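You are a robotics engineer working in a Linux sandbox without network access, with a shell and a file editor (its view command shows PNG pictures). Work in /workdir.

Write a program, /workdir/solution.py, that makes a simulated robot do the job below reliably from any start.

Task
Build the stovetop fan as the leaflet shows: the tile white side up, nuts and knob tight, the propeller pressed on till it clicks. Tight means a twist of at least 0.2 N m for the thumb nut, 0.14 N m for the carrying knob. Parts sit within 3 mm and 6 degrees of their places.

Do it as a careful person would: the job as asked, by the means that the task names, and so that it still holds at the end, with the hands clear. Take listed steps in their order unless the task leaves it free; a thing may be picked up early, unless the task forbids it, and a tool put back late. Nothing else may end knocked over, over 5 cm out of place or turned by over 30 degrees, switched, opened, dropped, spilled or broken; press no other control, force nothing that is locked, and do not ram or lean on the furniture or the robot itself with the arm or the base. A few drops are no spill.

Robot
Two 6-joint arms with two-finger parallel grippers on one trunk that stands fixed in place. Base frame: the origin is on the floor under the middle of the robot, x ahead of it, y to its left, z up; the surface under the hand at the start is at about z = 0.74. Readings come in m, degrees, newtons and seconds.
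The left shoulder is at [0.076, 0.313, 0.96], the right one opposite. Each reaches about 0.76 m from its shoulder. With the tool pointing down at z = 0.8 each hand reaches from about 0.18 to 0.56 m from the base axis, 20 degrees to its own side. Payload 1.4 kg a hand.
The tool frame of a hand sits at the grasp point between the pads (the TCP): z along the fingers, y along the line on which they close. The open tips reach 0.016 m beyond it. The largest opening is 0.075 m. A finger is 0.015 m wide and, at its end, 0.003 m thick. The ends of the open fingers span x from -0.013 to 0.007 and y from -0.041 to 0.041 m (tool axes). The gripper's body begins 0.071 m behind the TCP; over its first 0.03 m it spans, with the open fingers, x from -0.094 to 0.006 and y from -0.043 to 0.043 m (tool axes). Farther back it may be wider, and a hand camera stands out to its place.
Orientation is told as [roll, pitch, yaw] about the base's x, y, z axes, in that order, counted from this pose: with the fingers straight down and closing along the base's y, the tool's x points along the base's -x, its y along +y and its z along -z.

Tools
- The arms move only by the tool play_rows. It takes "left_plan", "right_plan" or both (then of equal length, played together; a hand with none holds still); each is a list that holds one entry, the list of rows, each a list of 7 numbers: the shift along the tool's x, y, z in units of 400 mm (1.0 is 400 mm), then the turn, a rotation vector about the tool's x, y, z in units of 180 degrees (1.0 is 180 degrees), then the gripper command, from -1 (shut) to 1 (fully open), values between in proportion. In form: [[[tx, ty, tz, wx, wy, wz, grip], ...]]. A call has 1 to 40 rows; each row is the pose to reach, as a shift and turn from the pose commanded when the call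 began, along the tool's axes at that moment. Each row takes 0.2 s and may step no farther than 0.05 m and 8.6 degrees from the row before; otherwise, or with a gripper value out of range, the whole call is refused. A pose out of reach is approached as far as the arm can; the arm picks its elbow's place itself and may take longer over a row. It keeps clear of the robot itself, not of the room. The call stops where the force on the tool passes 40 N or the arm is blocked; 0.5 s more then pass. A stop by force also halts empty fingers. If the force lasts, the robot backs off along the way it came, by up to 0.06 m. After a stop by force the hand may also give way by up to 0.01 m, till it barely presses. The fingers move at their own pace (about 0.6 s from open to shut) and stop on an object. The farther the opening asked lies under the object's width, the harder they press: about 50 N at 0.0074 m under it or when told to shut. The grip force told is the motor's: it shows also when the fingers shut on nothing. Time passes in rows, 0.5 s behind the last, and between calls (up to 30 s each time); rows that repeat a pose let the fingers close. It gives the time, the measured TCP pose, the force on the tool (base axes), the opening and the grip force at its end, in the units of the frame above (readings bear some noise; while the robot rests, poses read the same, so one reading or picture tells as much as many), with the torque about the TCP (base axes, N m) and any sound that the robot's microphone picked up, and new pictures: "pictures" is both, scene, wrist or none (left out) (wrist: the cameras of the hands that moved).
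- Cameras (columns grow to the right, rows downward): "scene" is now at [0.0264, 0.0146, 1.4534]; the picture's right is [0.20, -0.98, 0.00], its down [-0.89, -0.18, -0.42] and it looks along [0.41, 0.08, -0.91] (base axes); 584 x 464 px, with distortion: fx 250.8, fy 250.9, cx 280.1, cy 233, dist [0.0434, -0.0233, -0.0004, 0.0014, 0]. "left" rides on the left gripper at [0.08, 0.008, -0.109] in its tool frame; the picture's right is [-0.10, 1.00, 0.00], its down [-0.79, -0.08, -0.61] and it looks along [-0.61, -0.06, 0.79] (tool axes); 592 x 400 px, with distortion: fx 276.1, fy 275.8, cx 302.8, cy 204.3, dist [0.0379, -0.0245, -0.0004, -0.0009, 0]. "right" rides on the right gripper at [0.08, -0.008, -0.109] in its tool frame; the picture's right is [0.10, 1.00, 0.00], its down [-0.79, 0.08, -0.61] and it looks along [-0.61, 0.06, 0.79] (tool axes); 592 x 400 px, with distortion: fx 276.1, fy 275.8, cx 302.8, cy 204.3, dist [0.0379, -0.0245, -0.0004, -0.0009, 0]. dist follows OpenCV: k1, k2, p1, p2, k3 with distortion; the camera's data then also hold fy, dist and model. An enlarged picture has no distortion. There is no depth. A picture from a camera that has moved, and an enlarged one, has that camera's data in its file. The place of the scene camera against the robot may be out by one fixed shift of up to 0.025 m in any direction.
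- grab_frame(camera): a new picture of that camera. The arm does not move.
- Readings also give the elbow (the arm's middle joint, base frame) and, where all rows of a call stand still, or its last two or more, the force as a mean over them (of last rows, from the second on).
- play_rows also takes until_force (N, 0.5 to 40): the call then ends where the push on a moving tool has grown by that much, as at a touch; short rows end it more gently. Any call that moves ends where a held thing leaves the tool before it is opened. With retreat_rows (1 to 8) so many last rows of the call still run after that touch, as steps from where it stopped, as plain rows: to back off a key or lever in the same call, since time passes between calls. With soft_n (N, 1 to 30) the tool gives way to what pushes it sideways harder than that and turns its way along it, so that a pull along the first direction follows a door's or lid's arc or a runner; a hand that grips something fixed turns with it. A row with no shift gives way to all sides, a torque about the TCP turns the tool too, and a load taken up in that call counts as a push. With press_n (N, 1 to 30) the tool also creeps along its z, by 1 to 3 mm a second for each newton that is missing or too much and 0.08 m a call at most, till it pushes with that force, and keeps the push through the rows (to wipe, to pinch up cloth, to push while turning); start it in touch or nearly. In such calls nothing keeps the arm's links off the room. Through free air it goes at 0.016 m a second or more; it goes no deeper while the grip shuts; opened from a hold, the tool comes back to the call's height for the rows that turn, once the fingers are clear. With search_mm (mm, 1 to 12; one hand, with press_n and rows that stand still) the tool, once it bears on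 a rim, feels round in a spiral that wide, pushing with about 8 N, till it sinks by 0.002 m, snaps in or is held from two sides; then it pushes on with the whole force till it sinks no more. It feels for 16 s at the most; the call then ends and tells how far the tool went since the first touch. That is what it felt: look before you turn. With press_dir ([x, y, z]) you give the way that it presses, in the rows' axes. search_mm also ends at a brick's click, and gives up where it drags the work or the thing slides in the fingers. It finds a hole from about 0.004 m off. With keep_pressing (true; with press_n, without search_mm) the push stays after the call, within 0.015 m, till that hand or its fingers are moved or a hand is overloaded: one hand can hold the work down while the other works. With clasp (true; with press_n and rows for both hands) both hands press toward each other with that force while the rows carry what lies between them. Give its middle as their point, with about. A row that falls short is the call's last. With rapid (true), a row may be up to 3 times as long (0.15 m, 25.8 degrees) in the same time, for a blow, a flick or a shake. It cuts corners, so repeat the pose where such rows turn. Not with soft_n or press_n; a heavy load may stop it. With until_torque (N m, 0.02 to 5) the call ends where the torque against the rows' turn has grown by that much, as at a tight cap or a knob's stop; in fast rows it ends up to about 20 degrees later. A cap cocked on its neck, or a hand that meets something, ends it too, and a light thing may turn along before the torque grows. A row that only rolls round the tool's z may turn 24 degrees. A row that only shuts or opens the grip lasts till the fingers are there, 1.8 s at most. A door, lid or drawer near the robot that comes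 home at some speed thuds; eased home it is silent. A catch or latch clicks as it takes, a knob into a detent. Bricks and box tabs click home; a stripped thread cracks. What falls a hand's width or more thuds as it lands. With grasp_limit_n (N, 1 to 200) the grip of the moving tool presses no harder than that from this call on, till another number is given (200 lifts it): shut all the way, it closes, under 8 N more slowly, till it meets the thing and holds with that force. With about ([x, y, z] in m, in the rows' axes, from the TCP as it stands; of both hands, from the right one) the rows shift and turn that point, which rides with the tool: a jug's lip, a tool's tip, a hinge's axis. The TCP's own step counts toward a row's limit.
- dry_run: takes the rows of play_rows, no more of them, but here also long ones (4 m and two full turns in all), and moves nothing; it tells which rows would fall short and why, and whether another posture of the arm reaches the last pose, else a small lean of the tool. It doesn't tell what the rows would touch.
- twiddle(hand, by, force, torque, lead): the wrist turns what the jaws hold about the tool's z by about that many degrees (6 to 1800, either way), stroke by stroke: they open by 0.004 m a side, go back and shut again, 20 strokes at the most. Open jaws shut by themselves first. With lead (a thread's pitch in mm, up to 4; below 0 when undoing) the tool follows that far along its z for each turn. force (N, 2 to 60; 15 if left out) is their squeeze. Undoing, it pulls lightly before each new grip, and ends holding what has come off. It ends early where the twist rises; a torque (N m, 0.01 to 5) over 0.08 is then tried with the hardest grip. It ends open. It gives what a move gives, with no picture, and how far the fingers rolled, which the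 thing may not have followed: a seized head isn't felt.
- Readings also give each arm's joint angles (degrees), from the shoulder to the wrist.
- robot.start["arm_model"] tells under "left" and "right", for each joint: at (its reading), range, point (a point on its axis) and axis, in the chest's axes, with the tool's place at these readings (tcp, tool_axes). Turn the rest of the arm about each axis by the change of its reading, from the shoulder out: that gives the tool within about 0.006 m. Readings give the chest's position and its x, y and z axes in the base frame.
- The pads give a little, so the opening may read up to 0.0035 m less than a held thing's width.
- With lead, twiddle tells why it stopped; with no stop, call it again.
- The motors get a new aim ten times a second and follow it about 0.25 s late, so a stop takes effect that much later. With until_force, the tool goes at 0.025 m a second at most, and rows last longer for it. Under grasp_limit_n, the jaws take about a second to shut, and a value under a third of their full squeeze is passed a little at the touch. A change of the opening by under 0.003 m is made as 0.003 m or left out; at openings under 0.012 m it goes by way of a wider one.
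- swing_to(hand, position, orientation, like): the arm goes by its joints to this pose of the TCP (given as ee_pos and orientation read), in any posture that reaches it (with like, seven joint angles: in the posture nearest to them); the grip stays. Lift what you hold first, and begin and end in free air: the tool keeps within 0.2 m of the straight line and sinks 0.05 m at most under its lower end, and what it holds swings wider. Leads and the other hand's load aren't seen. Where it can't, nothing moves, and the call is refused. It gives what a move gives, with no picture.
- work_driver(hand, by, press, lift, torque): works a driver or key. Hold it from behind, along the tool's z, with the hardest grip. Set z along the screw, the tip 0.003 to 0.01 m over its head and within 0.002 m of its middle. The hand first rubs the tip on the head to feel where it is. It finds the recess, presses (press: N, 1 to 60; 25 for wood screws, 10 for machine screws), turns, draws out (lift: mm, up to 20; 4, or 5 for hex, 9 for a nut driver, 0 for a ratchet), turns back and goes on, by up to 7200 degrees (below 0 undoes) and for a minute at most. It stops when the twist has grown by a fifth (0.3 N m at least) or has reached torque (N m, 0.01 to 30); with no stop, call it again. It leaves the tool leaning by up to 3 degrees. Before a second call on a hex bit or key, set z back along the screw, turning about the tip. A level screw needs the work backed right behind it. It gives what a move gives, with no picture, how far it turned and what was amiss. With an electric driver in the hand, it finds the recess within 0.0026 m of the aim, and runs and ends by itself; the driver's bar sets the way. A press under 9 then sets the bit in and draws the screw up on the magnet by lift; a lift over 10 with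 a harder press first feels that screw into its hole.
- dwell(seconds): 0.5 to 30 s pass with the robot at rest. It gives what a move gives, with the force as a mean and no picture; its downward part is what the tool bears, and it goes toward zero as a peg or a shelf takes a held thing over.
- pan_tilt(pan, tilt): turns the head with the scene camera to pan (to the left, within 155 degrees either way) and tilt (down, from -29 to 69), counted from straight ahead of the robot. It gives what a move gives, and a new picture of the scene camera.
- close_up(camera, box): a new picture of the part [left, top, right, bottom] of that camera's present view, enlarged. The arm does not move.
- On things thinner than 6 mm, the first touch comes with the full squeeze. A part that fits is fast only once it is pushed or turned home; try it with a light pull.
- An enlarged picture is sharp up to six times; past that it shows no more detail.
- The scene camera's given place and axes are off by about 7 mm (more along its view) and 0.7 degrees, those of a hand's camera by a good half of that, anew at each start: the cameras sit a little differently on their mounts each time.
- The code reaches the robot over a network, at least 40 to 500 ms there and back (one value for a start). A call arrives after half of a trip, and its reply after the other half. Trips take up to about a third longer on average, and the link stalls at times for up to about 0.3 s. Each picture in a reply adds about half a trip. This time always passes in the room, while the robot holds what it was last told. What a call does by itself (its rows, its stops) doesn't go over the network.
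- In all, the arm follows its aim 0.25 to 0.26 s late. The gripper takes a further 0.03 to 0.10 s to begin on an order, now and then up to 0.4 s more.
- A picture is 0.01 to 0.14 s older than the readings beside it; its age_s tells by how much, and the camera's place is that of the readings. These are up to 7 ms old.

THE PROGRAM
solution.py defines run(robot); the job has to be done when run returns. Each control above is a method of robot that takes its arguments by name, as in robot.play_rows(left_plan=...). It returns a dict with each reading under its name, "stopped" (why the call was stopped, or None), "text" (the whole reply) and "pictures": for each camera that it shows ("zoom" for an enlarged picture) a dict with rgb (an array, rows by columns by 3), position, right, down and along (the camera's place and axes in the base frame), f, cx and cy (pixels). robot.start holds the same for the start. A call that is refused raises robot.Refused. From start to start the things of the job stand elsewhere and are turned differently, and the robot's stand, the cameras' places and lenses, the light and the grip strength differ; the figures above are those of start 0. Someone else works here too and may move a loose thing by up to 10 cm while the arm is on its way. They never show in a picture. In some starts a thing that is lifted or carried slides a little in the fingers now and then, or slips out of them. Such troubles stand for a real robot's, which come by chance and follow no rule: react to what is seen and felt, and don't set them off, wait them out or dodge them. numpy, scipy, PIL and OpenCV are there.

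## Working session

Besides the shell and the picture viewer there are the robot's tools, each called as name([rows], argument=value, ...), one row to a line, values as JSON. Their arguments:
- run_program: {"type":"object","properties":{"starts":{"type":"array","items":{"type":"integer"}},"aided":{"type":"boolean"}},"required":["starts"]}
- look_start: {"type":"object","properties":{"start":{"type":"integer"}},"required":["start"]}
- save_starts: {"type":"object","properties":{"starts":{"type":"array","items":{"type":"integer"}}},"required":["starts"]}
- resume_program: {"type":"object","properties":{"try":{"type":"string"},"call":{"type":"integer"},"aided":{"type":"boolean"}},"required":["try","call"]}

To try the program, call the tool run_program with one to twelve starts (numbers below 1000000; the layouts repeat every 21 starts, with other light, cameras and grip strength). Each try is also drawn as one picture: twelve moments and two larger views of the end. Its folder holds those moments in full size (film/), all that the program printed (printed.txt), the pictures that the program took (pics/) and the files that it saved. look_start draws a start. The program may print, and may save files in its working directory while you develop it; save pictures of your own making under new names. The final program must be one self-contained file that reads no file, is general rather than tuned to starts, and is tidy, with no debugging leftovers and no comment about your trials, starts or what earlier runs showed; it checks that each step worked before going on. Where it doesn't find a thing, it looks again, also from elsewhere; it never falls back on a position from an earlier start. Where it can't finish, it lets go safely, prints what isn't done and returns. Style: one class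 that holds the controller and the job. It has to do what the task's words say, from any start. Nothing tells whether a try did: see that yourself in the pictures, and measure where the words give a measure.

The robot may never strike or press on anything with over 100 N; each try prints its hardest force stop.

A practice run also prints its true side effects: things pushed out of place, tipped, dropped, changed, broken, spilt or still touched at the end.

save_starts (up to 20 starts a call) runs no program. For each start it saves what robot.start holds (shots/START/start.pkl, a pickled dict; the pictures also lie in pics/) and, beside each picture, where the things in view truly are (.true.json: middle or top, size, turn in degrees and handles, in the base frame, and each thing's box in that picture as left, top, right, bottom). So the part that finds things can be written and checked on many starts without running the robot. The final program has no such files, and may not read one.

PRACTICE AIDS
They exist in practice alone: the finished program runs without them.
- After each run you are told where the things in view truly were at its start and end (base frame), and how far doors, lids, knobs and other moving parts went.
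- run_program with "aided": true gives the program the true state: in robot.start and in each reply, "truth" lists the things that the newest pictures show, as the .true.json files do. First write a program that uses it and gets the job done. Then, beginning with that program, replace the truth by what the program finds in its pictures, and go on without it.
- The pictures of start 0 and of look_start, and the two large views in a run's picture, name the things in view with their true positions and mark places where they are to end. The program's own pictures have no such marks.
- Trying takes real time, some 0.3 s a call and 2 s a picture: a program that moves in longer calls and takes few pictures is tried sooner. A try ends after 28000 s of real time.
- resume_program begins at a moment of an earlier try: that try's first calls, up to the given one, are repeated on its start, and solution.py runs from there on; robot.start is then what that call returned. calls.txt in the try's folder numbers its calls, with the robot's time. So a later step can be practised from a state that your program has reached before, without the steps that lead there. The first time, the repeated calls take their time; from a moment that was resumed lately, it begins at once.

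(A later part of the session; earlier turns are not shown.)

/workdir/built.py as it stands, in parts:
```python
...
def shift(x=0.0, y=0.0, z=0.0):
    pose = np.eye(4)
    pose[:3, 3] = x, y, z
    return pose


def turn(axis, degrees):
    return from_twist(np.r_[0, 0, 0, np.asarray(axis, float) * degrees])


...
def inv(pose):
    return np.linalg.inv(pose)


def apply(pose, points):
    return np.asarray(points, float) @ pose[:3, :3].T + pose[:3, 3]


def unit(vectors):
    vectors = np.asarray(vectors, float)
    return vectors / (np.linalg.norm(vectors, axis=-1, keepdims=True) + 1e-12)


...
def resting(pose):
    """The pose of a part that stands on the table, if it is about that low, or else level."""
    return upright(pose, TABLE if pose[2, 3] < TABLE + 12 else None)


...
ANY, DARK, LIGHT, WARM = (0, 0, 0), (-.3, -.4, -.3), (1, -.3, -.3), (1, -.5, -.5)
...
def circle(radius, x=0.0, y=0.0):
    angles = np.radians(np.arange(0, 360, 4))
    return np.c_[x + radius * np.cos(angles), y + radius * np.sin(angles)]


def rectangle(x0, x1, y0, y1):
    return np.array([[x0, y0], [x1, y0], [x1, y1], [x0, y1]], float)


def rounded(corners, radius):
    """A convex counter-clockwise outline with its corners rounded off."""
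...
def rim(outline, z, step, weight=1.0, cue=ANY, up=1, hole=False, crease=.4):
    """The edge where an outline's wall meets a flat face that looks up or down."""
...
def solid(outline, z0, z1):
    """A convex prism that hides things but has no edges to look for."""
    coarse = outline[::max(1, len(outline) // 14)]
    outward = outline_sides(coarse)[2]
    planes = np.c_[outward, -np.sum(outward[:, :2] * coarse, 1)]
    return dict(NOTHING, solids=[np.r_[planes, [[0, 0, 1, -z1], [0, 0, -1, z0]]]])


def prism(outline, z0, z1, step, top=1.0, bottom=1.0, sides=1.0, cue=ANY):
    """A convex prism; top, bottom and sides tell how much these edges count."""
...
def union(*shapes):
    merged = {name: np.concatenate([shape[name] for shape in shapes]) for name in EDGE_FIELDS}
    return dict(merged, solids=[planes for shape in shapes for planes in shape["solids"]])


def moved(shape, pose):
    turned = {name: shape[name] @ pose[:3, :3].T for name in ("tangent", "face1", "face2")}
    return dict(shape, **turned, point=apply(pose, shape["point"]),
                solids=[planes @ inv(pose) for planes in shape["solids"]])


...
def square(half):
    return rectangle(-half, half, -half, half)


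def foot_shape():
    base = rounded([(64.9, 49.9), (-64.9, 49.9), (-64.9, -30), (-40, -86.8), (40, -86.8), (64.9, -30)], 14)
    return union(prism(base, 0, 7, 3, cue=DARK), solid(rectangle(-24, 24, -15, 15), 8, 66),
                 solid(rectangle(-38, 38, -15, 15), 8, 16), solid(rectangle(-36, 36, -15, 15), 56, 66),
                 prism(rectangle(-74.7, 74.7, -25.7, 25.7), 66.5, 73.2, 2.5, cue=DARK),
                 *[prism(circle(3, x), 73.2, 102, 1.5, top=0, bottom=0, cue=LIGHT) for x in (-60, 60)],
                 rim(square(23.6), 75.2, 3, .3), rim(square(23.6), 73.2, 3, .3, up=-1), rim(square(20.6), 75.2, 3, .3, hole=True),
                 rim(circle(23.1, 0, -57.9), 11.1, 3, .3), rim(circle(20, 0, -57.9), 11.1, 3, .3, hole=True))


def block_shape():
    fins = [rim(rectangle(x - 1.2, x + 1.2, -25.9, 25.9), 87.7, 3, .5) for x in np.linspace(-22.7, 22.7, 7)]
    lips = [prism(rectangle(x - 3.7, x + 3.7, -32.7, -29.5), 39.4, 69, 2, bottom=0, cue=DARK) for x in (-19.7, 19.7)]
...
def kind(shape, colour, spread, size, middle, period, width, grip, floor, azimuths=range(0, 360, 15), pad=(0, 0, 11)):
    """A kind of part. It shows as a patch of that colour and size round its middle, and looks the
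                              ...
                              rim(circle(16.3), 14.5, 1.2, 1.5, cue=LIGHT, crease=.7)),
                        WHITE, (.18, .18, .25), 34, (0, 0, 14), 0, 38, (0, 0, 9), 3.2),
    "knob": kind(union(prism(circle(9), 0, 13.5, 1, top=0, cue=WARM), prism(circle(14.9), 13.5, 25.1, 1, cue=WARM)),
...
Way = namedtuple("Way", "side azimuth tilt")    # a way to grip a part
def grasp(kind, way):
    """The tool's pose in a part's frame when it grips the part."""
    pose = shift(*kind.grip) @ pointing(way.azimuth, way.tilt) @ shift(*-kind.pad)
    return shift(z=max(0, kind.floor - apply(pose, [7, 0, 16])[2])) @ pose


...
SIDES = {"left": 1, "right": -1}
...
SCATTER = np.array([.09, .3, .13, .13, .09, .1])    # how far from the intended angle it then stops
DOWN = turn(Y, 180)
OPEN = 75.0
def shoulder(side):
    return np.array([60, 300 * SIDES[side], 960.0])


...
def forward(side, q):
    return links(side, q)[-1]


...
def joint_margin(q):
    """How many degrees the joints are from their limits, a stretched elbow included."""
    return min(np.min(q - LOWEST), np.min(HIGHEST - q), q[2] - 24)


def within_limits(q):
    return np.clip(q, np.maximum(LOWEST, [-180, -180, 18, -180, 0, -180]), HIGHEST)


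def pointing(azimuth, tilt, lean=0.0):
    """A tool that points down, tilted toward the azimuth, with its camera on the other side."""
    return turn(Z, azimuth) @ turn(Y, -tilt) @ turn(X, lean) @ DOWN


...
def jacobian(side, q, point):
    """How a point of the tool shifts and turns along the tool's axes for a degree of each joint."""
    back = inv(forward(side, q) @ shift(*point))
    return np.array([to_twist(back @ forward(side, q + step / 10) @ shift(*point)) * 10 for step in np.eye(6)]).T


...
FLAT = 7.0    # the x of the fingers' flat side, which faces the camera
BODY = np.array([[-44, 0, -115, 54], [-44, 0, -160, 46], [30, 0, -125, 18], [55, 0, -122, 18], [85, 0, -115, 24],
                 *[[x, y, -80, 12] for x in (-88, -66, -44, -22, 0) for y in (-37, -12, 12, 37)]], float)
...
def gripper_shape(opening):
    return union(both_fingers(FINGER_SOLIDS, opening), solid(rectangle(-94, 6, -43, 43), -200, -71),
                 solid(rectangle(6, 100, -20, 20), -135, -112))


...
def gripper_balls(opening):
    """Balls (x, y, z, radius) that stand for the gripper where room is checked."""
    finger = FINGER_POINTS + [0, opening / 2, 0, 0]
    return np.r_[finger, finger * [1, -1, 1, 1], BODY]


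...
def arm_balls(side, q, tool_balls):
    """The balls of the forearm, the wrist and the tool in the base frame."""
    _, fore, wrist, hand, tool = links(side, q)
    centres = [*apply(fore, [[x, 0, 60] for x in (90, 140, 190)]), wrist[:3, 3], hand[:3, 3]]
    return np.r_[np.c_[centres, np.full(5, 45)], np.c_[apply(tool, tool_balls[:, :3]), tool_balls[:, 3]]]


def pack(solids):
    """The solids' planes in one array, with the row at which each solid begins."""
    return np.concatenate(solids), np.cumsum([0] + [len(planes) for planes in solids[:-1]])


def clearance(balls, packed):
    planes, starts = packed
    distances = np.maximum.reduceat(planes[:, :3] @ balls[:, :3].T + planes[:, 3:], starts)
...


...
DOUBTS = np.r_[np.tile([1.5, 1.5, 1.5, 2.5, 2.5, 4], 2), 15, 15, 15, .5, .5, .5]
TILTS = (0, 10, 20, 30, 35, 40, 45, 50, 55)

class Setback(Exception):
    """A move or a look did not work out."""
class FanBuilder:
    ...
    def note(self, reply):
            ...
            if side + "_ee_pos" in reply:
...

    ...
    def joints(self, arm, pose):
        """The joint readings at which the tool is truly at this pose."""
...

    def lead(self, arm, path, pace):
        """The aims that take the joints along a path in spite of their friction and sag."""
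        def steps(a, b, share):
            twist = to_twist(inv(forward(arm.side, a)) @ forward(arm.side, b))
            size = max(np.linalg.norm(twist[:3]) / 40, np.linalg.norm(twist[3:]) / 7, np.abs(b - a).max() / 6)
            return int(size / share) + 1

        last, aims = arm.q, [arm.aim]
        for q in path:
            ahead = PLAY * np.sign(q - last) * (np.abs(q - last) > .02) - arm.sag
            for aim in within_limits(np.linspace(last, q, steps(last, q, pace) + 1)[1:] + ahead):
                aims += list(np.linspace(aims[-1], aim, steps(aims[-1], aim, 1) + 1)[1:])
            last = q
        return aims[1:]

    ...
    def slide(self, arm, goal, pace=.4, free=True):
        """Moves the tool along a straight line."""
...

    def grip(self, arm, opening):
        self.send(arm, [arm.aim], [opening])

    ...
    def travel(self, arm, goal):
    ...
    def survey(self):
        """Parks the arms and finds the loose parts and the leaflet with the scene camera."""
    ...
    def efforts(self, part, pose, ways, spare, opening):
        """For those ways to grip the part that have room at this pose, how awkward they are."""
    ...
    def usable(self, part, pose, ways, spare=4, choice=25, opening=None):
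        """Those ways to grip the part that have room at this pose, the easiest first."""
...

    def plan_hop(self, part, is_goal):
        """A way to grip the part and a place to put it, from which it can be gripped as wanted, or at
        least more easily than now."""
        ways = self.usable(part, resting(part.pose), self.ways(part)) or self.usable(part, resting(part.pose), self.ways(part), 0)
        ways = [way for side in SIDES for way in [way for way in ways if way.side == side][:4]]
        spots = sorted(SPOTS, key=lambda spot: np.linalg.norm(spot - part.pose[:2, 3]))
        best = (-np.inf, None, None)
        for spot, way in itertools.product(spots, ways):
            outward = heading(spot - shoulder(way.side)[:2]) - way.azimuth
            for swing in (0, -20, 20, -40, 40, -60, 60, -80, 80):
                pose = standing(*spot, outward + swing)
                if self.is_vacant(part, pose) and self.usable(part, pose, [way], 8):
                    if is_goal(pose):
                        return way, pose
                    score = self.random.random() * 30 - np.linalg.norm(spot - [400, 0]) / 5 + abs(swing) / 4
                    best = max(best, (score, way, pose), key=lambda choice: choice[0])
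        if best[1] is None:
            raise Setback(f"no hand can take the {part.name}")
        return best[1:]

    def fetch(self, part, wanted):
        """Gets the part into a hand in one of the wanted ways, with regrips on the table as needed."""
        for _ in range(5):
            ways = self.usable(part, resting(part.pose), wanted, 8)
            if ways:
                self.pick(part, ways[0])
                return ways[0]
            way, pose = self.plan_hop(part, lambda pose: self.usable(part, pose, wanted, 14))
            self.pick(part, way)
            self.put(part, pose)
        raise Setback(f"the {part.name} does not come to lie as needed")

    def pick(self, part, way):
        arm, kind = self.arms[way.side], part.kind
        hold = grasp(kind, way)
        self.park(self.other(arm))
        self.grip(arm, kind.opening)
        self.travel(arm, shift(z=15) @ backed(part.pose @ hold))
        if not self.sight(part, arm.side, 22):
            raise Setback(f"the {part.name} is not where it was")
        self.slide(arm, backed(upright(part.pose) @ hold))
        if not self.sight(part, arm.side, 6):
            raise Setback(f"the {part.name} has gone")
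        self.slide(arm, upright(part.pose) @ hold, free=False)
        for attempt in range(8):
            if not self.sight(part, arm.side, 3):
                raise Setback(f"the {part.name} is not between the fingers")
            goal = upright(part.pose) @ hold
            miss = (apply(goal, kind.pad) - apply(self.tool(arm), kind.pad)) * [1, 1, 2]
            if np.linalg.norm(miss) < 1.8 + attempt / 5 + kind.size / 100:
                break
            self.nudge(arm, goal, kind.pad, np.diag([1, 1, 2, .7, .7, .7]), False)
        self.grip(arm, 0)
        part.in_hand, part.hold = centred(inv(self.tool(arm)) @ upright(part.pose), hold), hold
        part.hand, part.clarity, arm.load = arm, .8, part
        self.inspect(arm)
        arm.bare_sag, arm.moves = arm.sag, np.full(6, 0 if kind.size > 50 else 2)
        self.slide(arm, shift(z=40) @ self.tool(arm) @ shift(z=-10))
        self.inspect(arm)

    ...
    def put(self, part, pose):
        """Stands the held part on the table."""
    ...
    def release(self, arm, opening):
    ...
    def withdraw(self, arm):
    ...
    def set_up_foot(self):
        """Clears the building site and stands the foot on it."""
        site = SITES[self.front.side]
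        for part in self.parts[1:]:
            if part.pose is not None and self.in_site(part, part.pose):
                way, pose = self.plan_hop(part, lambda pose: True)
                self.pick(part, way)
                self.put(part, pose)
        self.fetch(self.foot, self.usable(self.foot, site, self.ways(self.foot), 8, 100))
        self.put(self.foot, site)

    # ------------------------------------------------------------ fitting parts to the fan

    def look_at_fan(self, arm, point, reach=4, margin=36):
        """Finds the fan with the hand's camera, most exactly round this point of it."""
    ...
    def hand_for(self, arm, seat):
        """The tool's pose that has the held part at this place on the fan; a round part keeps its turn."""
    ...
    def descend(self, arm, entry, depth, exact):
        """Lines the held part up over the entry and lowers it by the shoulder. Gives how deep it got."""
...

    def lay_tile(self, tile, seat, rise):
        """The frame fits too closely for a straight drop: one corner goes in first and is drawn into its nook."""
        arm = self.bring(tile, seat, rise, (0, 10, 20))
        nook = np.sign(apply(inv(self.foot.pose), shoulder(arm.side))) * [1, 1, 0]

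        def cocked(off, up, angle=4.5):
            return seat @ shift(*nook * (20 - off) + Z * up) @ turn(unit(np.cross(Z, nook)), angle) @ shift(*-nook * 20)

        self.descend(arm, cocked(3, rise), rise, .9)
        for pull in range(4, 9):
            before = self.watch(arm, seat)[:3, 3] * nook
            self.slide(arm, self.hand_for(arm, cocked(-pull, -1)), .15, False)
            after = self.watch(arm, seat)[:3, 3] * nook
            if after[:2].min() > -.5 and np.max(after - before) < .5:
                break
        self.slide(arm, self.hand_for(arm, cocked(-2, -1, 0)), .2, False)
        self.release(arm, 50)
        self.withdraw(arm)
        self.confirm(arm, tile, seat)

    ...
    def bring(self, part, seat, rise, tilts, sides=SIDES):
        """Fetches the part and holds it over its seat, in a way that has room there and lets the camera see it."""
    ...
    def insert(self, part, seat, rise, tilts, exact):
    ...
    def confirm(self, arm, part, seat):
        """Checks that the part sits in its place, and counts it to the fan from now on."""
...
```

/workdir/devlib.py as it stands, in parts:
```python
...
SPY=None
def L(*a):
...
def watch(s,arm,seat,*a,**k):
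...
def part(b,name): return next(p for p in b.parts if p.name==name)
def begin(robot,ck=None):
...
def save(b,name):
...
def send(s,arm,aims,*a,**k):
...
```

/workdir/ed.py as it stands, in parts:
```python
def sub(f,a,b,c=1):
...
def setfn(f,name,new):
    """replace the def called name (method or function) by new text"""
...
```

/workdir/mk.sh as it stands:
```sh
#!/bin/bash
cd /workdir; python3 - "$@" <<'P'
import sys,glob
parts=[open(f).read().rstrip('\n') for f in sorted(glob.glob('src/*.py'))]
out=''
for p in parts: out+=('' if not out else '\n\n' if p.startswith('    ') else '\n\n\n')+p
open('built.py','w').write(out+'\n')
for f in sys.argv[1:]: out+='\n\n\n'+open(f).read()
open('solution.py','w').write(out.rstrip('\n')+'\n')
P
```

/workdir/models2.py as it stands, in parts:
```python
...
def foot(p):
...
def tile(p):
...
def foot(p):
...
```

```bash
cd /workdir && python3 - <<'E'
from ed import *
setfn('c','foot_shape','''
def foot_shape():
    base = rounded([(64.9, 49.8), (-64.9, 49.8), (-64.9, -30.2), (-40, -86.9), (40, -86.9), (64.9, -30.2)], 13.7)
    ring = union(rim(circle(23.1), 7.7, 2, .6, up=-1), rim(circle(23.1), 11.9, 2, .6, crease=1),
                 rim(circle(20.5), 12.6, 2, .6, hole=True, crease=1))
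    return union(prism(base, 0, 7.3, 3, cue=DARK), solid(rectangle(-24, 24, -15, 15), 8, 66),
                 solid(rectangle(-38, 38, -15, 15), 8, 16), solid(rectangle(-36, 36, -15, 15), 56, 66),
                 prism(rectangle(-74.7, 74.7, -25.6, 25.6), 66.3, 73.4, 2.5, cue=DARK),
                 *[prism(circle(3, x), 73.4, 102, 1.5, top=0, bottom=0, cue=LIGHT) for x in (-60, 60)],
                 rim(square(23.7), 76, 3, .3), rim(square(23.7), 73.4, 3, .3, up=-1), rim(square(20.7), 76, 3, .3, hole=True),
                 moved(ring, shift(y=-58)))
''')
setfn('n','lay_tile','''
    def lean_in(self, part, seat, rise, tilts, nook=None):
        """For a seat that fits too closely for a straight drop: the part goes in with its near edge or
        corner first, is drawn into the nook there, and is then laid flat."""
        arm, half = self.bring(part, seat, rise, tilts), part.kind.width / 2
        nook = np.sign(apply(inv(self.foot.pose), shoulder(arm.side))) * [1, 1, 0] if nook is None else nook

        def cocked(off, up, angle=4.5):
            return seat @ shift(*nook * (half - off) + Z * up) @ turn(unit(np.cross(Z, nook)), angle) @ shift(*-nook * half)

        self.descend(arm, cocked(2.5, rise), rise, .9)
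        for pull in range(4, 9):
            before = self.watch(arm, seat)[:3, 3] * nook
            self.slide(arm, self.hand_for(arm, cocked(-pull, -1)), .15, False)
            after = self.watch(arm, seat)[:3, 3] * nook
            if after[:2].min() > -.5 and np.max(after - before) < .5:
                break
        self.slide(arm, self.hand_for(arm, cocked(-2, -1, 0)), .2, False)
        self.release(arm, part.kind.width + 10)
        self.withdraw(arm)
        self.confirm(arm, part, seat)
''')
sub('c','0, 38, (0, 0, 9), 3.2),','0, 38, (0, 0, 9), 3.7),')
E
cat > dev_b.py <<'E'
@guarded
def run(robot):
    b=begin(robot,'029_start1/site.pkl');b.note(robot.start)
    b.lean_in(part(b,'thermometer'),shift(0,-58,8),5,(35,40),-Y);save(b,'thermo')
    b.lean_in(part(b,'tile'),shift(0,0,74),2.3,(0,10,20));save(b,'tile')
    b.insert(part(b,'spacer'),shift(60,0,74),29,(0,10,20),.35)
    b.insert(part(b,'spacer'),shift(-60,0,74),29,(0,10,20),.35);save(b,'spacers')
    b.insert(part(b,'block'),shift(0,0,84),19,(0,10),.35);save(b,'block')
E
./mk.sh devlib.py dev_b.py
```

```text
(no output)
```

resume_program(try="029_start1", call=96)

```text
start 1: the program ran to its end; ended at 416 s after 170 calls; force stops 0; side effects: none; picture: runs/031_start1/film.png
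truly, at the start (base frame, m): fan foot middle [0.314, -0.025, 0.791], turned -60.0 degrees; round thermometer middle [0.57, -0.135, 0.747], turned -151.0 degrees; thermo tile middle [0.479, 0.093, 0.745], turned -38.0 degrees; finned block middle [0.587, 0.217, 0.79], turned -105.0 degrees; fan motor middle [0.453, -0.207, 0.755], turned -101.0 degrees; insulating spacer middle [0.545, 0.029, 0.745], turned 3.0 degrees; insulating spacer middle [0.477, 0.157, 0.745], turned 69.0 degrees; thumb nut middle [0.508, -0.279, 0.747], turned -176.0 degrees; thumb nut middle [0.381, -0.318, 0.747], turned 40.0 degrees; carrying knob middle [0.672, -0.027, 0.754], turned -23.0 degrees; propeller middle [0.539, -0.455, 0.755], turned 47.0 degrees
truly, at the end (base frame, m): fan foot middle [0.31, 0.057, 0.791], turned -14.0 degrees; round thermometer middle [0.301, 0.019, 0.755], turned -106.0 degrees; thermo tile middle [0.315, 0.076, 0.819], turned -13.0 degrees; finned block middle [0.587, 0.217, 0.79], turned -105.0 degrees; fan motor middle [0.453, -0.207, 0.755], turned -101.0 degrees; insulating spacer middle [0.374, 0.061, 0.819], turned -3.0 degrees; insulating spacer middle [0.498, 0.223, 0.745], turned 69.0 degrees; thumb nut middle [0.508, -0.279, 0.747], turned -176.0 degrees; thumb nut middle [0.381, -0.318, 0.747], turned 40.0 degrees; carrying knob middle [0.672, -0.027, 0.754], turned -23.0 degrees; propeller middle [0.539, -0.455, 0.755], turned 47.0 degrees
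ck thermo 158; ck tile 210; EXC Setback('the spacer has gone')
```

```bash
cd /workdir; ./lg 031 110 | head -120
```

```text
[96 0s] PICK thermometer ('right', 15, 35) [ 557.44 -146.73]
[114 216s] WATCH thermometer [-2.9 -3.5 23.6] tilt [-0.5 -1.5] yaw 59.4 w 35.9 q 0.77
[117 220s] WATCH thermometer [-1.41 -1.12  6.16] tilt [-0.1 -1.1] yaw 59.7 w 35.7 q 0.75
[120 222s] WATCH thermometer [1.25 3.27 2.41] tilt [-0.1 -0.3] yaw 60.2 w 35.7 q 0.75
[123 225s] WATCH thermometer [0.78 2.31 1.96] tilt [ 0.  -0.1] yaw 60.1 w 35.7 q 0.76
[126 228s] WATCH thermometer [1.14 3.48 3.93] tilt [-0.1 -0.3] yaw 60.1 w 35.7 q 0.78
[129 231s] WATCH thermometer [ 0.1   0.61 -0.9 ] tilt [-0.1  0.1] yaw 60.3 w 35.7 q 0.78
[131 231s] WATCH thermometer [0.19 3.22 5.6 ] tilt [-0.1 -4.4] yaw 60.2 w 35.7 q 0.76
[134 235s] WATCH thermometer [0.12 3.9  5.28] tilt [-0.2 -5.7] yaw 60.2 w 35.7 q 0.77
[136 235s] WATCH thermometer [0.07 3.73 5.37] tilt [-0.2 -5.7] yaw 60.2 w 35.7 q 0.74
[139 239s] WATCH thermometer [0.06 3.67 5.3 ] tilt [ 0.  -5.9] yaw 60.4 w 35.7 q 0.77
[141 239s] WATCH thermometer [0.09 3.86 5.24] tilt [ 0. -6.] yaw 60.4 w 35.7 q 0.75
[144 243s] WATCH thermometer [-0.22 -3.04  5.04] tilt [-0.  -5.3] yaw 60.3 w 35.7 q 0.74
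[146 243s] WATCH thermometer [-0.2  -3.28  5.12] tilt [-0.1 -5.3] yaw 60.4 w 35.7 q 0.73
[149 247s] WATCH thermometer [-0.15 -3.09  3.61] tilt [-0.2 -5.4] yaw 60.6 w 35.5 q 0.70
[158 262s] MEASURE thermometer [ 0.51 -0.32  0.57  0.46 -0.48  2.99]
[158 262s] checkpoint thermo
[158 262s] PICK tile ('left', 270, 0) [467.91  82.1 ]
[179 303s] WATCH tile [ 2.25 -1.56 25.87] tilt [ 1.1 -0.4] yaw 90.2 w 39.3 q 0.87
[182 308s] WATCH tile [-2.83  0.15  4.76] tilt [ 0.7 -0.2] yaw 89.5 w 39.3 q 0.88
[185 311s] WATCH tile [ 2.84 -2.22  3.76] tilt [-0.6  0.2] yaw 90.3 w 39.3 q 0.87
[188 314s] WATCH tile [ 1.9  -1.36  3.93] tilt [-0.4  0.1] yaw 89.6 w 39.3 q 0.87
[191 317s] WATCH tile [-1.08  0.19 -2.61] tilt [ 0.8 -0.4] yaw 89.6 w 39.3 q 0.87
[193 317s] WATCH tile [ 1.63 -2.44  1.78] tilt [-2.5  2.8] yaw 89.5 w 39.3 q 0.87
[196 321s] WATCH tile [-0.33  0.43  2.1 ] tilt [-3.7  3.9] yaw 89.7 w 39.3 q 0.84
[198 321s] WATCH tile [-0.4   0.41  2.09] tilt [-3.7  3.9] yaw 89.8 w 39.3 q 0.85
[201 325s] WATCH tile [-0.48  0.54  2.4 ] tilt [-3.8  3.9] yaw 89.9 w 39.3 q 0.82
[210 340s] MEASURE tile [ 0.19 -0.33 -0.75 -0.04  1.46  0.29]
[210 340s] checkpoint tile
[210 340s] PICK spacer ('left', 330, 20) [534.52  17.7 ]
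[224 364s] WATCH spacer [-2.72  2.32 45.95] tilt [ 1.4 -1.2] yaw 0.5 w 20.7 q 0.83
[227 368s] WATCH spacer [-0.5  -0.57  9.11] tilt [0.6 0.3] yaw 0.1 w 20.7 q 0.84
[230 370s] WATCH spacer [ 1.66 -0.62  0.54] tilt [ 0.7 -0. ] yaw -0.7 w 20.7 q 0.83
[233 373s] WATCH spacer [-1.36  0.5   0.6 ] tilt [ 1.4 -0.4] yaw -0.5 w 20.7 q 0.82
[236 376s] WATCH spacer [ 1.07 -0.28  1.82] tilt [ 0.7 -0.1] yaw -0.7 w 20.7 q 0.82
[239 378s] WATCH spacer [ 1.58 -0.78  3.42] tilt [0.5 0.1] yaw -0.4 w 20.7 q 0.82
[242 381s] WATCH spacer [ 1.28 -1.04  3.53] tilt [0.8 0.5] yaw 3.5 w 20.7 q 0.82
[245 384s] WATCH spacer [ 1.42 -0.9   3.67] tilt [0.7 0.4] yaw 3.3 w 20.7 q 0.81
[248 387s] WATCH spacer [ 0.49 -0.44 -6.68] tilt [ 2.  -0.2] yaw 3.3 w 20.7 q 0.83
[250 387s] WATCH spacer [ 0.5  -0.44 22.32] tilt [ 2.  -0.1] yaw 3.3 w 20.7 q 0.84
[253 393s] WATCH spacer [ 2.32 -0.72 -0.4 ] tilt [-0.2  0.2] yaw 3.6 w 20.7 q 0.79
[261 405s] MEASURE spacer [ 0.95 -0.11  0.13 -0.82 -0.05 -0.05]
[261 405s] PICK spacer ('left', 345, 0) [468.25 145.54]
[266 415s] Traceback (most recent call last):
<run_path>.Setback: the spacer has gone
```

```bash
cd /workdir && cat > t.py <<'E'
from built import *
import pickle
np.set_printoptions(precision=2,suppress=True,linewidth=200)
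D=[d for r in ('029','030','031') for d in pickle.load(open(f'runs/{r}_start1/kd.pkl','rb'))]
for side in SIDES:
  E=[];T=[]
  for n,s,aim,q,F,M,load,g,w in D:
    if s!=side or load=='foot' or q[2]<45: continue
    R=forward(s,q)[:3,:3];J=jacobian(s,q,(0,0,0))*np.r_[[.001*180/np.pi]*3,[1]*3][:,None]
    T.append(J.T@np.r_[R.T@F,R.T@M]);E.append(np.radians(aim-q))
  E=np.array(E);T=np.array(T)
  for j in range(6):
    k,c=np.polyfit(E[:,j],T[:,j],1);print(side,j+1,len(E),f'k {k:.1f} c {c:.2f} corr {np.corrcoef(E[:,j],T[:,j])[0,1]:.2f} sdE {np.degrees(E[:,j].std()):.2f} sdT {T[:,j].std():.2f}')
E
python3 t.py
```

```text
left 1 59 k 14.0 c -0.01 corr 0.18 sdE 0.17 sdT 0.22
left 2 59 k 16.7 c 0.20 corr 0.27 sdE 0.35 sdT 0.38
left 3 59 k -22.2 c 0.14 corr -0.37 sdE 0.52 sdT 0.56
left 4 59 k 8.2 c 0.10 corr 0.13 sdE 0.39 sdT 0.42
left 5 59 k -0.9 c -0.00 corr -0.05 sdE 0.30 sdT 0.10
left 6 59 k -4.8 c 0.01 corr -0.43 sdE 0.22 sdT 0.04
right 1 87 k 0.1 c 0.01 corr 0.00 sdE 0.12 sdT 0.25
right 2 87 k -31.9 c -0.05 corr -0.50 sdE 0.47 sdT 0.53
right 3 87 k -38.6 c 0.11 corr -0.53 sdE 0.35 sdT 0.44
right 4 87 k -1.0 c 0.07 corr -0.05 sdE 0.64 sdT 0.23
right 5 87 k -5.4 c 0.01 corr -0.16 sdE 0.17 sdT 0.10
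right 6 87 k -1.3 c -0.00 corr -0.13 sdE 0.20 sdT 0.04
```

```bash
cd /workdir && python3 - <<'E'
from ed import *
sub('k','''    def grip(self, arm, opening):
''','''    def push(self, arm, start, force, point):
        """The aim at which the arm, held at these joint angles, pushes with that force at a point of its tool."""
        levers = jacobian(arm.side, start + arm.offsets, point)[:3].T * 180 / np.pi / 1000
        return within_limits(start - arm.sag + levers @ (force @ self.tool(arm, start)[:3, :3]) / STIFFNESS)

    def grip(self, arm, opening):
''')
sub('e','DOWN = turn(Y, 180)','''STIFFNESS = np.radians([80, 80, 80, 10, 10, 10])    # N m for each degree that a joint is short of its command
DOWN = turn(Y, 180)''')
sub('m','''    def fetch(self, part, wanted):
        """Gets the part into a hand in one of the wanted ways, with regrips on the table as needed."""
''','''    def fetch(self, part, wanted):
        """Gets the part into a hand in one of the wanted ways, with regrips on the table as needed."""
        if part.pose is None:
            raise Setback(f"the {part.name} is not to be seen")
''')
E
cat > src/o_screwing.py <<'E'
    # ------------------------------------------------------------ nuts and knob

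    def sweep(self, arm, part, seat):
        """The tool's poses on the fan along the longest stroke in which it has room to turn the part on."""
        best = []
        for tilt in (0, 10):
            ways = [Way(arm.side, azimuth % 360, tilt) for azimuth in range(720, 0, -5)]
            free = self.efforts(part, self.foot.pose @ seat, set(ways), 3, part.kind.width + 8)
            for _, run in itertools.groupby(ways, lambda way: way in free and free[way] - tilt < 30):
                run = list(run)
                if run[0] in free and free[run[0]] - tilt < 30:
                    best = max(best, run[max(0, len(run) // 2 - 12):][:25], key=len)
        if len(best) < 5:
            raise Setback(f"there is no room to turn the {part.name}")
        return [seat @ grasp(part.kind, way) for way in best]

    def steady(self, arm, sweep):
        """Presses the foot to the table with shut fingers, clear of the other hand's sweep."""
        fan, balls, best = self.foot, gripper_balls(0), (0, None)
        swept = [planes for tool in sweep[::2] for planes in moved(gripper_shape(40), fan.pose @ tool)["solids"]]
        obstacles, near = self.obstacles([fan], 7), pack(moved(fan.shape, fan.pose)["solids"][1:] + swept)
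        for spot, azimuth, tilt in itertools.product(RESTS, range(0, 360, 15), (30, 35, 40, 45)):
            tool = shift(*spot) @ pointing(azimuth, tilt) @ shift(*-TIP)
            q = self.joints(arm, fan.pose @ tool)
            if joint_margin(q) > 8 and abs(q[4] - 90) < 25:
                placed = arm_balls(arm.side, q + arm.offsets, balls)
                room = min(clearance(placed, near), 3 * clearance(placed, obstacles))
                best = max(best, (room - abs(q[4] - 90) / 10, tool), key=lambda choice: choice[0])
        if best[1] is None:
            raise Setback("there is no room to hold the foot")
        self.grip(arm, 0)
        self.travel(arm, shift(z=25) @ fan.pose @ best[1])
        self.look_at_fan(arm, apply(best[1], TIP), 15)
        self.slide(arm, shift(z=5) @ fan.pose @ best[1])
        self.look_at_fan(arm, apply(best[1], TIP))
        self.slide(arm, shift(z=-3) @ fan.pose @ best[1], .1, False)
        self.send(arm, np.linspace(arm.aim, self.push(arm, arm.q, -10 * Z, TIP), 10)[1:])

    def relax(self, arm):
        self.send(arm, np.linspace(arm.aim, arm.q - arm.sag, 10)[1:])
        self.withdraw(arm)

    def twist(self, arm):
        """The torque with which the tool turns something on."""
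        return -arm.torque @ self.tool(arm)[:3, 2]

    def run_down(self, arm, part, sweep):
        """Turns the part, stroke by stroke, till it stops and slips in a light grip."""
        wide, light = part.kind.width + 8, part.kind.width - 2.5
        for stroke in range(800 // len(sweep)):
            path = [self.joints(arm, self.foot.pose @ tool) for tool in sweep]
            back = self.lead(arm, path[::-1], 1)
            forth = self.lead(arm, path[1:], 1, path[0], back[-1])
            aims = [arm.aim, *back, back[-1], back[-1], *forth]
            if self.send(arm, aims, [wide] * (len(back) + 2) + [light] * (len(forth) + 1)):
                raise Setback(f"the {arm.side} arm was stopped")
            yield stroke
E
python3 - <<'E'
from ed import *
sub('k','''    def lead(self, arm, path, pace):''','''    def lead(self, arm, path, pace, last=None, aim=None):''')
sub('k','''last, aims = arm.q, [arm.aim]''','''last, aims = (arm.q, [arm.aim]) if last is None else (last, [aim])''')
sub('k','TILTS = (','''RESTS = [(x, y, 8) for x, y in ((36, -64), (-36, -64), (48, 38), (-48, 38), (0, 40))]    # where a finger can press on the foot
TILTS = (''')
sub('f','BODY = np','''TIP = np.array([FLAT, 0, 16])
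BODY = np''')
E
cat > src/p_job.py <<'E'
    # ------------------------------------------------------------ the job

    def choose(self, name):
        """The loose part of that name that lies on the fan already, or else nearest to it."""
        return min((part for part in self.parts if part.name == name),
                   key=lambda part: np.inf if part.pose is None else np.linalg.norm((part.pose - self.foot.pose)[:2, 3]))

    def free_hands(self):
        """Puts down what the hands hold, and draws them back."""
        for arm in self.arms.values():
            part = arm.load
            if part is not None and arm.width < part.kind.width - 5:
                part.pose, part.hand, arm.load = None, None, None
            if arm.load is None:
                self.send(arm, np.linspace(arm.aim, arm.q - arm.sag, 10)[1:])
                self.grip(arm, min(OPEN, arm.width + 8))
                self.withdraw(arm)
        for arm in self.arms.values():
            if arm.load is not None:
                self.slide(arm, shift(z=35) @ self.tool(arm))
                self.put(arm.load, self.plan_hop(arm.load, lambda pose: True, [arm.load.way])[1])

    def attempt(self, task):
        """Does a task; after a setback, frees the hands, looks round and tries again."""
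        for attempt in range(6):
            try:
                if attempt:
                    self.free_hands()
                    self.survey()
                return task()
            except Setback as setback:
                print(f"setback: {setback}")
        raise Setback("it did not work in six attempts")
E
python3 - <<'E'
from ed import *
sub('m','def plan_hop(self, part, is_goal):','def plan_hop(self, part, is_goal, ways=None):')
sub('m','''        ways = self.usable(part, resting(part.pose), self.ways(part)) or self.usable(part, resting(part.pose), self.ways(part), 0)
''','''        for spare in (4, 0):
            ways = ways or self.usable(part, resting(part.pose), self.ways(part), spare)
''')
sub('m','part.hand, part.clarity, arm.load = arm, .8, part','part.hand, part.way, part.clarity, arm.load = arm, way, .8, part')
sub('m','''        self.put(self.foot, site)
''','''        self.put(self.foot, site)
        self.foot.fitted = True
''')
E
cat >> devlib.py <<'E'
def print(*a,**k):
    import builtins
    if SPY and str(a[0]).startswith('setback'): L(*a)
    builtins.print(*a,**k)
E
cat > dev_b.py <<'E'
@guarded
def run(robot):
    b=begin(robot,'031_start1/tile.pkl');b.note(robot.start);b.foot.fitted=True
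    b.attempt(lambda:b.insert(b.choose('spacer'),shift(60,0,74),29,(0,10,20),.35))
    b.attempt(lambda:b.insert(b.choose('spacer'),shift(-60,0,74),29,(0,10,20),.35));save(b,'spacers')
    b.attempt(lambda:b.insert(b.choose('block'),shift(0,0,84),19,(0,10),.35));save(b,'block')
E
./mk.sh devlib.py dev_b.py
```

```text
(no output)
```

resume_program(try="031_start1", call=210)

```text
start 1: the program ran to its end; ended at 889 s after 444 calls; force stops 0; side effects: none; picture: runs/032_start1/film.png
truly, at the start (base frame, m): fan foot middle [0.314, -0.025, 0.791], turned -60.0 degrees; round thermometer middle [0.57, -0.135, 0.747], turned -151.0 degrees; thermo tile middle [0.479, 0.093, 0.745], turned -38.0 degrees; finned block middle [0.587, 0.217, 0.79], turned -105.0 degrees; fan motor middle [0.453, -0.207, 0.755], turned -101.0 degrees; insulating spacer middle [0.545, 0.029, 0.745], turned 3.0 degrees; insulating spacer middle [0.477, 0.157, 0.745], turned 69.0 degrees; thumb nut middle [0.508, -0.279, 0.747], turned -176.0 degrees; thumb nut middle [0.381, -0.318, 0.747], turned 40.0 degrees; carrying knob middle [0.672, -0.027, 0.754], turned -23.0 degrees; propeller middle [0.539, -0.455, 0.755], turned 47.0 degrees
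truly, at the end (base frame, m): fan foot middle [0.31, 0.058, 0.791], turned -14.0 degrees; round thermometer middle [0.301, 0.02, 0.755], turned -111.0 degrees; thermo tile middle [0.315, 0.076, 0.819], turned -13.0 degrees; finned block middle [0.316, 0.08, 0.874], turned 166.0 degrees; fan motor middle [0.453, -0.207, 0.755], turned -101.0 degrees; insulating spacer middle [0.257, 0.09, 0.819], turned -28.0 degrees; thumb nut middle [0.508, -0.279, 0.747], turned -176.0 degrees; thumb nut middle [0.381, -0.318, 0.747], turned 40.0 degrees; carrying knob middle [0.672, -0.027, 0.754], turned -23.0 degrees; propeller middle [0.539, -0.455, 0.755], turned 47.0 degrees
setback: the spacer is not where it was
ck spacers 326; setback: the fan does not show
setback: no hand can take the block
setback: no hand can take the block
setback: no hand can take the block
setback: no hand can take the block
setback: no hand can take the block
EXC Setback('it did not work in six attempts')
```

```bash
cd /workdir; ./lg 032 110 | head -120
```

```text
[210 0s] PICK spacer ('left', 345, 0) [468.25 145.54]
[224 361s] WATCH spacer [ 1.44 -0.74 52.47] tilt [ 0.4 -0.3] yaw -14.7 w 21.1 q 0.80
[227 365s] WATCH spacer [-0.7  -0.52  5.77] tilt [ 0.3 -0. ] yaw -15.1 w 21.1 q 0.83
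[230 367s] WATCH spacer [ 0.46 -0.2   5.7 ] tilt [0.3 0.1] yaw -16.1 w 21.1 q 0.84
[233 370s] WATCH spacer [ 1.63 -0.65  5.48] tilt [0.  0.3] yaw -16.1 w 21.1 q 0.83
[236 373s] WATCH spacer [ 0.24 -0.19 -9.14] tilt [ 1.4 -0.4] yaw -16.1 w 21.1 q 0.83
[238 373s] WATCH spacer [ 0.25 -0.19 19.92] tilt [ 1.5 -0.5] yaw -16.1 w 21.1 q 0.82
[241 379s] WATCH spacer [ 0.8  -0.31 -0.25] tilt [ 0.8 -0.4] yaw -15.9 w 21.1 q 0.80
[249 390s] MEASURE spacer [ 0.73  0.2   0.47 -0.07 -0.83 -0.  ]
[249 390s] PICK spacer ('left', 330, 20) [534.52  17.7 ]
[252 400s] setback: the spacer is not where it was
[276 421s] PICK spacer ('left', 345, 20) [556.08  83.91]
[292 466s] WATCH spacer [ 4.92 -0.67 54.37] tilt [ 0.3 -0.5] yaw -14.4 w 19.7 q 0.84
[295 470s] WATCH spacer [ 0.2  -0.07  6.3 ] tilt [ 0.5 -0.2] yaw -14.5 w 19.7 q 0.84
[298 473s] WATCH spacer [ 1.88 -1.16  2.89] tilt [ 0.6 -0.2] yaw -14.5 w 19.7 q 0.85
[301 476s] WATCH spacer [ 3.48 -2.08  7.22] tilt [-0.2  0.2] yaw -14.4 w 19.7 q 0.85
[304 479s] WATCH spacer [ 1.25 -0.79  2.23] tilt [ 0.7 -0.3] yaw -14.2 w 19.7 q 0.85
[307 482s] WATCH spacer [ 2.95 -2.39  7.73] tilt [-0.2  0.2] yaw -18.1 w 19.7 q 0.84
[310 484s] WATCH spacer [ 0.73 -0.58  1.21] tilt [ 0.8 -0.6] yaw -18.4 w 19.7 q 0.83
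[313 488s] WATCH spacer [-0.68  0.25 -9.43] tilt [ 2.  -1.4] yaw -18.4 w 19.7 q 0.83
[315 488s] WATCH spacer [-0.63  0.3  19.57] tilt [ 2.  -1.4] yaw -18.4 w 19.7 q 0.82
[318 494s] WATCH spacer [0.25 0.25 0.95] tilt [ 0.5 -0.4] yaw -18.4 w 19.7 q 0.73
[326 506s] MEASURE spacer [ 1.01 -0.21  0.11 -0.95 -0.77  0.35]
[326 506s] checkpoint spacers
[326 506s] PICK block ('left', 270, 20) [582.73 203.91]
[347 541s] PICK block ('left', 270, 10) [544.26 204.92]
[370 575s] WATCH block [-5.41  2.68 36.63] tilt [ 1.7 -1.4] yaw 0.9 w 47.9 q 0.81
[374 579s] WATCH block [0.04 0.46 9.72] tilt [ 0.1 -1.2] yaw -0.6 w 47.9 q 0.81
[378 582s] WATCH block [ 0.22 -0.47  5.33] tilt [ 0.4 -1.5] yaw 0.8 w 47.9 q 0.81
[382 586s] WATCH block [2.29 1.21 5.49] tilt [0.4 0. ] yaw 0.1 w 47.9 q 0.81
[386 589s] WATCH block [ 2.19 -0.75  5.52] tilt [0.9 0.7] yaw -0.3 w 47.9 q 0.81
[390 592s] WATCH block [ 2.   -0.79  5.54] tilt [0.9 0.7] yaw -0.2 w 47.9 q 0.80
[394 596s] WATCH block [-0.04  0.06  0.84] tilt [ 1.3 -0.1] yaw -0.1 w 47.9 q 0.82
[398 599s] WATCH block [ 0.88 -1.48  7.92] tilt [0.1 0.2] yaw -0.2 w 47.9 q 0.81
[402 602s] WATCH block [-0.4   0.1   3.78] tilt [ 0.2 -0.7] yaw 0.0 w 47.9 q 0.82
[406 605s] WATCH block [ 0.08 -0.24  3.9 ] tilt [ 0.1 -0.6] yaw 0.0 w 47.9 q 0.82
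[410 609s] WATCH block [ 1.1  -0.43  4.13] tilt [ 0.4 -0.6] yaw -0.0 w 47.9 q 0.82
[414 612s] WATCH block [ 1.36 -0.47  4.3 ] tilt [ 0.5 -0.7] yaw -0.1 w 47.9 q 0.82
[418 616s] WATCH block [-0.33  0.51  0.33] tilt [ 0.8 -0.9] yaw 0.0 w 47.9 q 0.82
[422 619s] WATCH block [ 2.23 -1.2   9.04] tilt [0.1 0. ] yaw -0.0 w 47.9 q 0.80
[426 622s] WATCH block [ 0.25 -0.06  2.86] tilt [ 0.9 -0.7] yaw 0.0 w 47.9 q 0.82
[430 625s] WATCH block [ 0.39 -0.07  3.  ] tilt [ 0.9 -0.6] yaw 0.0 w 47.9 q 0.81
[434 628s] WATCH block [ 0.56 -0.12  3.1 ] tilt [ 0.9 -0.7] yaw 0.0 w 47.9 q 0.81
[438 632s] WATCH block [ 2.13 -1.28  7.76] tilt [0.4 0.6] yaw -0.4 w 47.9 q 0.80
[442 635s] WATCH block [ 0.94 -0.41  4.08] tilt [0.9 0.3] yaw -0.4 w 47.9 q 0.81
[446 638s] WATCH block [ 1.02 -0.5   4.26] tilt [0.9 0.4] yaw -0.2 w 47.9 q 0.81
[450 642s] WATCH block [-0.82 -0.23  0.74] tilt [ 1.  -0.6] yaw 0.0 w 47.9 q 0.81
[454 645s] WATCH block [ 0.81 -0.86  9.98] tilt [0.4 0.6] yaw -0.0 w 47.9 q 0.79
[458 648s] WATCH block [ 1.86 -1.61  3.52] tilt [ 1.2 -0.3] yaw 0.0 w 47.9 q 0.81
[462 651s] WATCH block [ 2.69 -1.53  5.44] tilt [0.9 0.3] yaw -0.2 w 47.9 q 0.81
[466 654s] WATCH block [ 2.05 -1.25  5.06] tilt [1.  0.3] yaw -0.0 w 47.8 q 0.81
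[470 658s] WATCH block [ 0.05 -0.33  0.93] tilt [ 1.3 -0.2] yaw 0.1 w 47.9 q 0.81
[474 662s] WATCH block [ 2.46 -0.67  9.93] tilt [-0.  -0.1] yaw 0.1 w 47.9 q 0.81
[478 665s] WATCH block [ 0.92 -0.27  4.65] tilt [ 0.8 -0.6] yaw -0.1 w 47.9 q 0.81
[482 668s] WATCH block [ 0.44 -0.3   4.63] tilt [ 0.7 -0.6] yaw 0.3 w 47.9 q 0.82
[486 672s] WATCH block [ 1.13 -0.42  4.83] tilt [ 0.7 -0.7] yaw -0.1 w 47.9 q 0.81
[490 675s] WATCH block [ 1.36 -1.03  4.76] tilt [ 0.7 -0.4] yaw -0.5 w 47.9 q 0.81
[494 679s] WATCH block [-0.63 -0.06  0.6 ] tilt [ 1.1 -1. ] yaw -0.4 w 47.9 q 0.81
[498 682s] WATCH block [ 0.88 -3.46 10.52] tilt [0.2 1.2] yaw -0.2 w 47.9 q 0.80
[502 686s] WATCH block [ 1.52 -2.09  2.4 ] tilt [ 1.1 -0.6] yaw -0.2 w 47.9 q 0.82
[506 690s] WATCH block [ 2.57 -2.65  5.3 ] tilt [ 0.7 -0.3] yaw -0.2 w 47.9 q 0.81
[510 693s] WATCH block [ 2.94 -1.87  5.08] tilt [ 0.6 -0.6] yaw -0.1 w 47.9 q 0.82
[514 696s] WATCH block [ 1.12 -0.77  3.76] tilt [ 0.9 -0.8] yaw -0.0 w 47.8 q 0.82
[518 700s] WATCH block [-0.16  6.03 -8.63] tilt [2.2 1.4] yaw 0.2 w 47.9 q 0.82
[521 700s] WATCH block [-0.55  4.68 10.43] tilt [2.1 1.5] yaw 0.3 w 47.9 q 0.82
[525 706s] WATCH block [-2.17  4.44  1.98] tilt [-1.   2.4] yaw 0.7 w 47.9 q 0.81
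[529 710s] WATCH block [-1.38  4.26  3.51] tilt [ 0. -1.] yaw 0.4 w 47.9 q 0.82
[533 713s] WATCH block [-1.2   4.26  3.42] tilt [ 0.  -0.9] yaw 0.3 w 47.8 q 0.82
[539 721s] setback: the fan does not show
[562 745s] setback: no hand can take the block
[585 776s] setback: no hand can take the block
[608 809s] setback: no hand can take the block
[631 841s] setback: no hand can take the block
[654 873s] setback: no hand can take the block
[654 873s] Traceback (most recent call last):
<run_path>.Setback: it did not work in six attempts
```

```bash
cd /workdir && R=runs/032_start1/fits; ls $R | grep -E "^0(32[6-9]|33|34|35[0-2])" | tr '\n' ' '; python3 mont.py tmp/m.png 3 0.85 $R/0329_block0.jpg $R/0331_block0.jpg $R/0393_* $R/0394_* $R/0517_foot0.jpg $R/0518_* $R/053[5-9]_f*0.jpg; grep -E "^\[(513|514|515|517|518|53[4-9]) " runs/032_start1/log.txt | cut -c1-180
```

```text
0326_fan0.jpg 0326_fan1.jpg 0326_spacer0.jpg 0326_spacer1.jpg 0329_block0.jpg 0331_block0.jpg 0333_block0.jpg 0335_block0.jpg 0337_block0.jpg 0339_block0.jpg 0341_block0.jpg 0347_block0.jpg 0350_block0.jpg 0352_block0.jpg [513 696s]   fit fan q=0.63 at [307.61  65.61 739.54] yaw -14.4 tilt 2.6 d [ 0.1  -0.36  0.22 -0.12 -0.01 -0.01]
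[514 696s]   fit block q=0.82 at [307.33  68.   846.3 ] yaw -14.5 tilt 1.5 d [-0.01 -0.   -0.    0.02  0.    0.01]
[514 696s] WATCH block [ 1.12 -0.77  3.76] tilt [ 0.9 -0.8] yaw -0.0 w 47.8 q 0.82
[515 700s]     mv l block d [0.  2.3 0.  0.  0.  0. ] err [-0.01  0.05  0.14 -0.61  0.01 -0.12] mm [ 1.5 -1.2 -0.9] F [-0.5  0.1 -3.2] sag [ 0.2  0.7  0.8 -0.2 -0.  -0.1]
[517 700s]   fit fan q=0.63 at [306.16  66.43 738.17] yaw -14.7 tilt 1.1 d [-1.63  0.48 -1.32  3.21  0.26 -0.29]
[518 700s]   fit block q=0.82 at [305.53  69.95 832.58] yaw -14.5 tilt 1.6 d [ 0.01  0.01 -0.01  0.01 -0.01  0.02]
[518 700s] WATCH block [-0.16  6.03 -8.63] tilt [2.2 1.4] yaw 0.2 w 47.9 q 0.82
[534 716s]     mv l block d [-0.1  0.3  0.8 -1.6 -0.8 -0.4] err [-0.02 -0.24 -0.84  1.53  0.81  0.34] mm [0.2 3.2 5.5] F [ 0.  -0.6  3.2] sag [ 0.2  0.7  0.8 -0.2 -0.  -0.1]
[537 721s]     mv l  d [-0.3 -1.2 -7.5  8.7 -0.  -0.3] err [ 0.08  0.21 -0.17  0.03  0.06 -0.33] mm [ 0.5 -0.8 -0.5] F [ 0.1  0.6 -0.5] sag [ 0.2  0.   0.6 -0.4  0.   0.3]
[539 721s]   fit fan q=0.33 at [308.89  68.34 740.36] yaw -14.8 tilt 2.1 d [ 1.65  1.99  3.28 -0.84 -1.06  0.45]
[539 721s]   fit fan q=0.24 at [307.54  68.36 743.15] yaw -14.0 tilt 3.1 d [0.32 1.79 6.07 0.18 0.1  1.18]
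[539 721s] setback: the fan does not show[ WARN:0@0.036] global loadsave.cpp:275 findDecoder imread_('runs/032_start1/fits/0517_foot0.jpg'): can't open/read file: check file path/integrity
Traceback (most recent call last):
  File "/workdir/mont.py", line 17, in <module>
    montage(sys.argv[4:],sys.argv[1],int(sys.argv[2]),float(sys.argv[3]))
    ~~~~~~~^^^^^^^^^^^^^^^^^^^^^^^^^^^^^^^^^^^^^^^^^^^^^^^^^^^^^^^^^^^^^^
  File "/workdir/mont.py", line 6, in montage
    if scale!=1: im=cv2.resize(im,None,fx=scale,fy=scale,interpolation=cv2.INTER_AREA if scale<1 else cv2.INTER_CUBIC)
                    ~~~~~~~~~~^^^^^^^^^^^^^^^^^^^^^^^^^^^^^^^^^^^^^^^^^^^^^^^^^^^^^^^^^^^^^^^^^^^^^^^^^^^^^^^^^^^^^^^^
cv2.error: OpenCV(4.12.0) /io/opencv/modules/imgproc/src/resize.cpp:4208: error: (-215:Assertion failed) !ssize.empty() in function 'resize'
```

View /workdir/tmp/m.png

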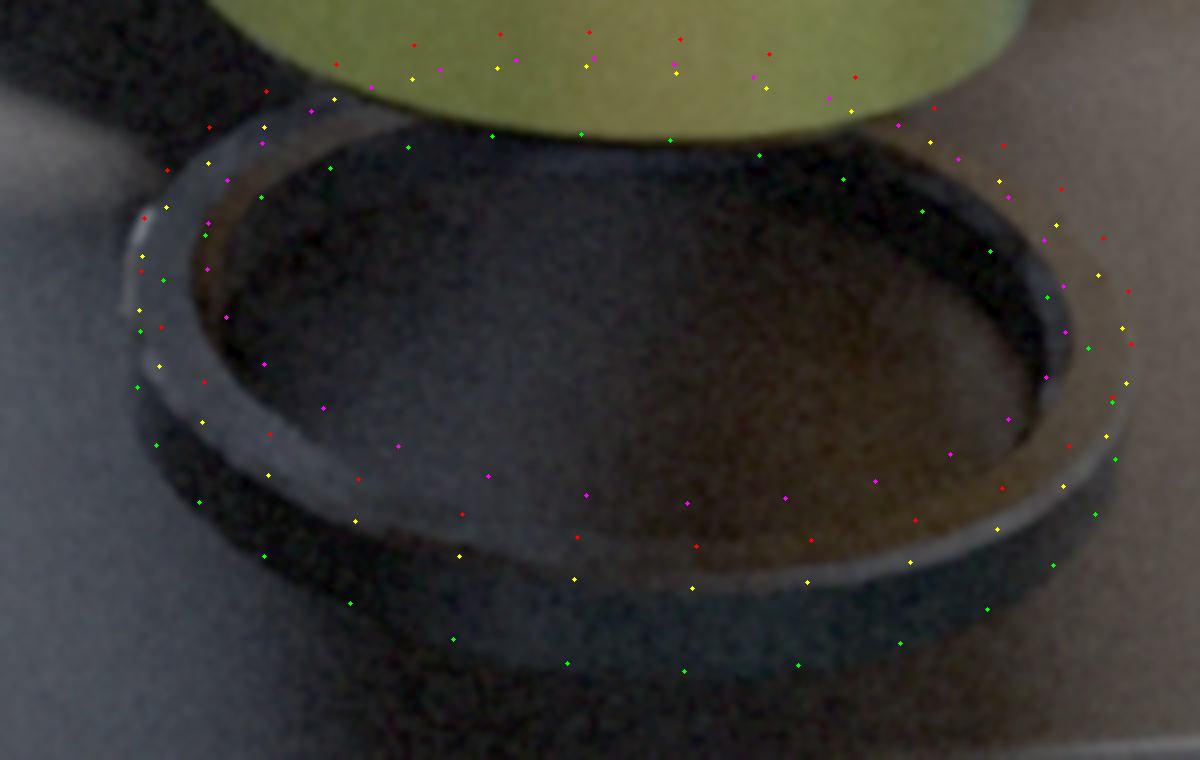

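```bash
cd /workdir && R=runs/032_start1/fits; python3 mont.py tmp/m.png 3 0.85 $R/0329_block0.jpg $R/0331_block0.jpg $R/0394_block0.jpg $R/0393_fan0.jpg $R/0517_fan0.jpg $R/0539_fan0.jpg
```

```text
(no output)
```

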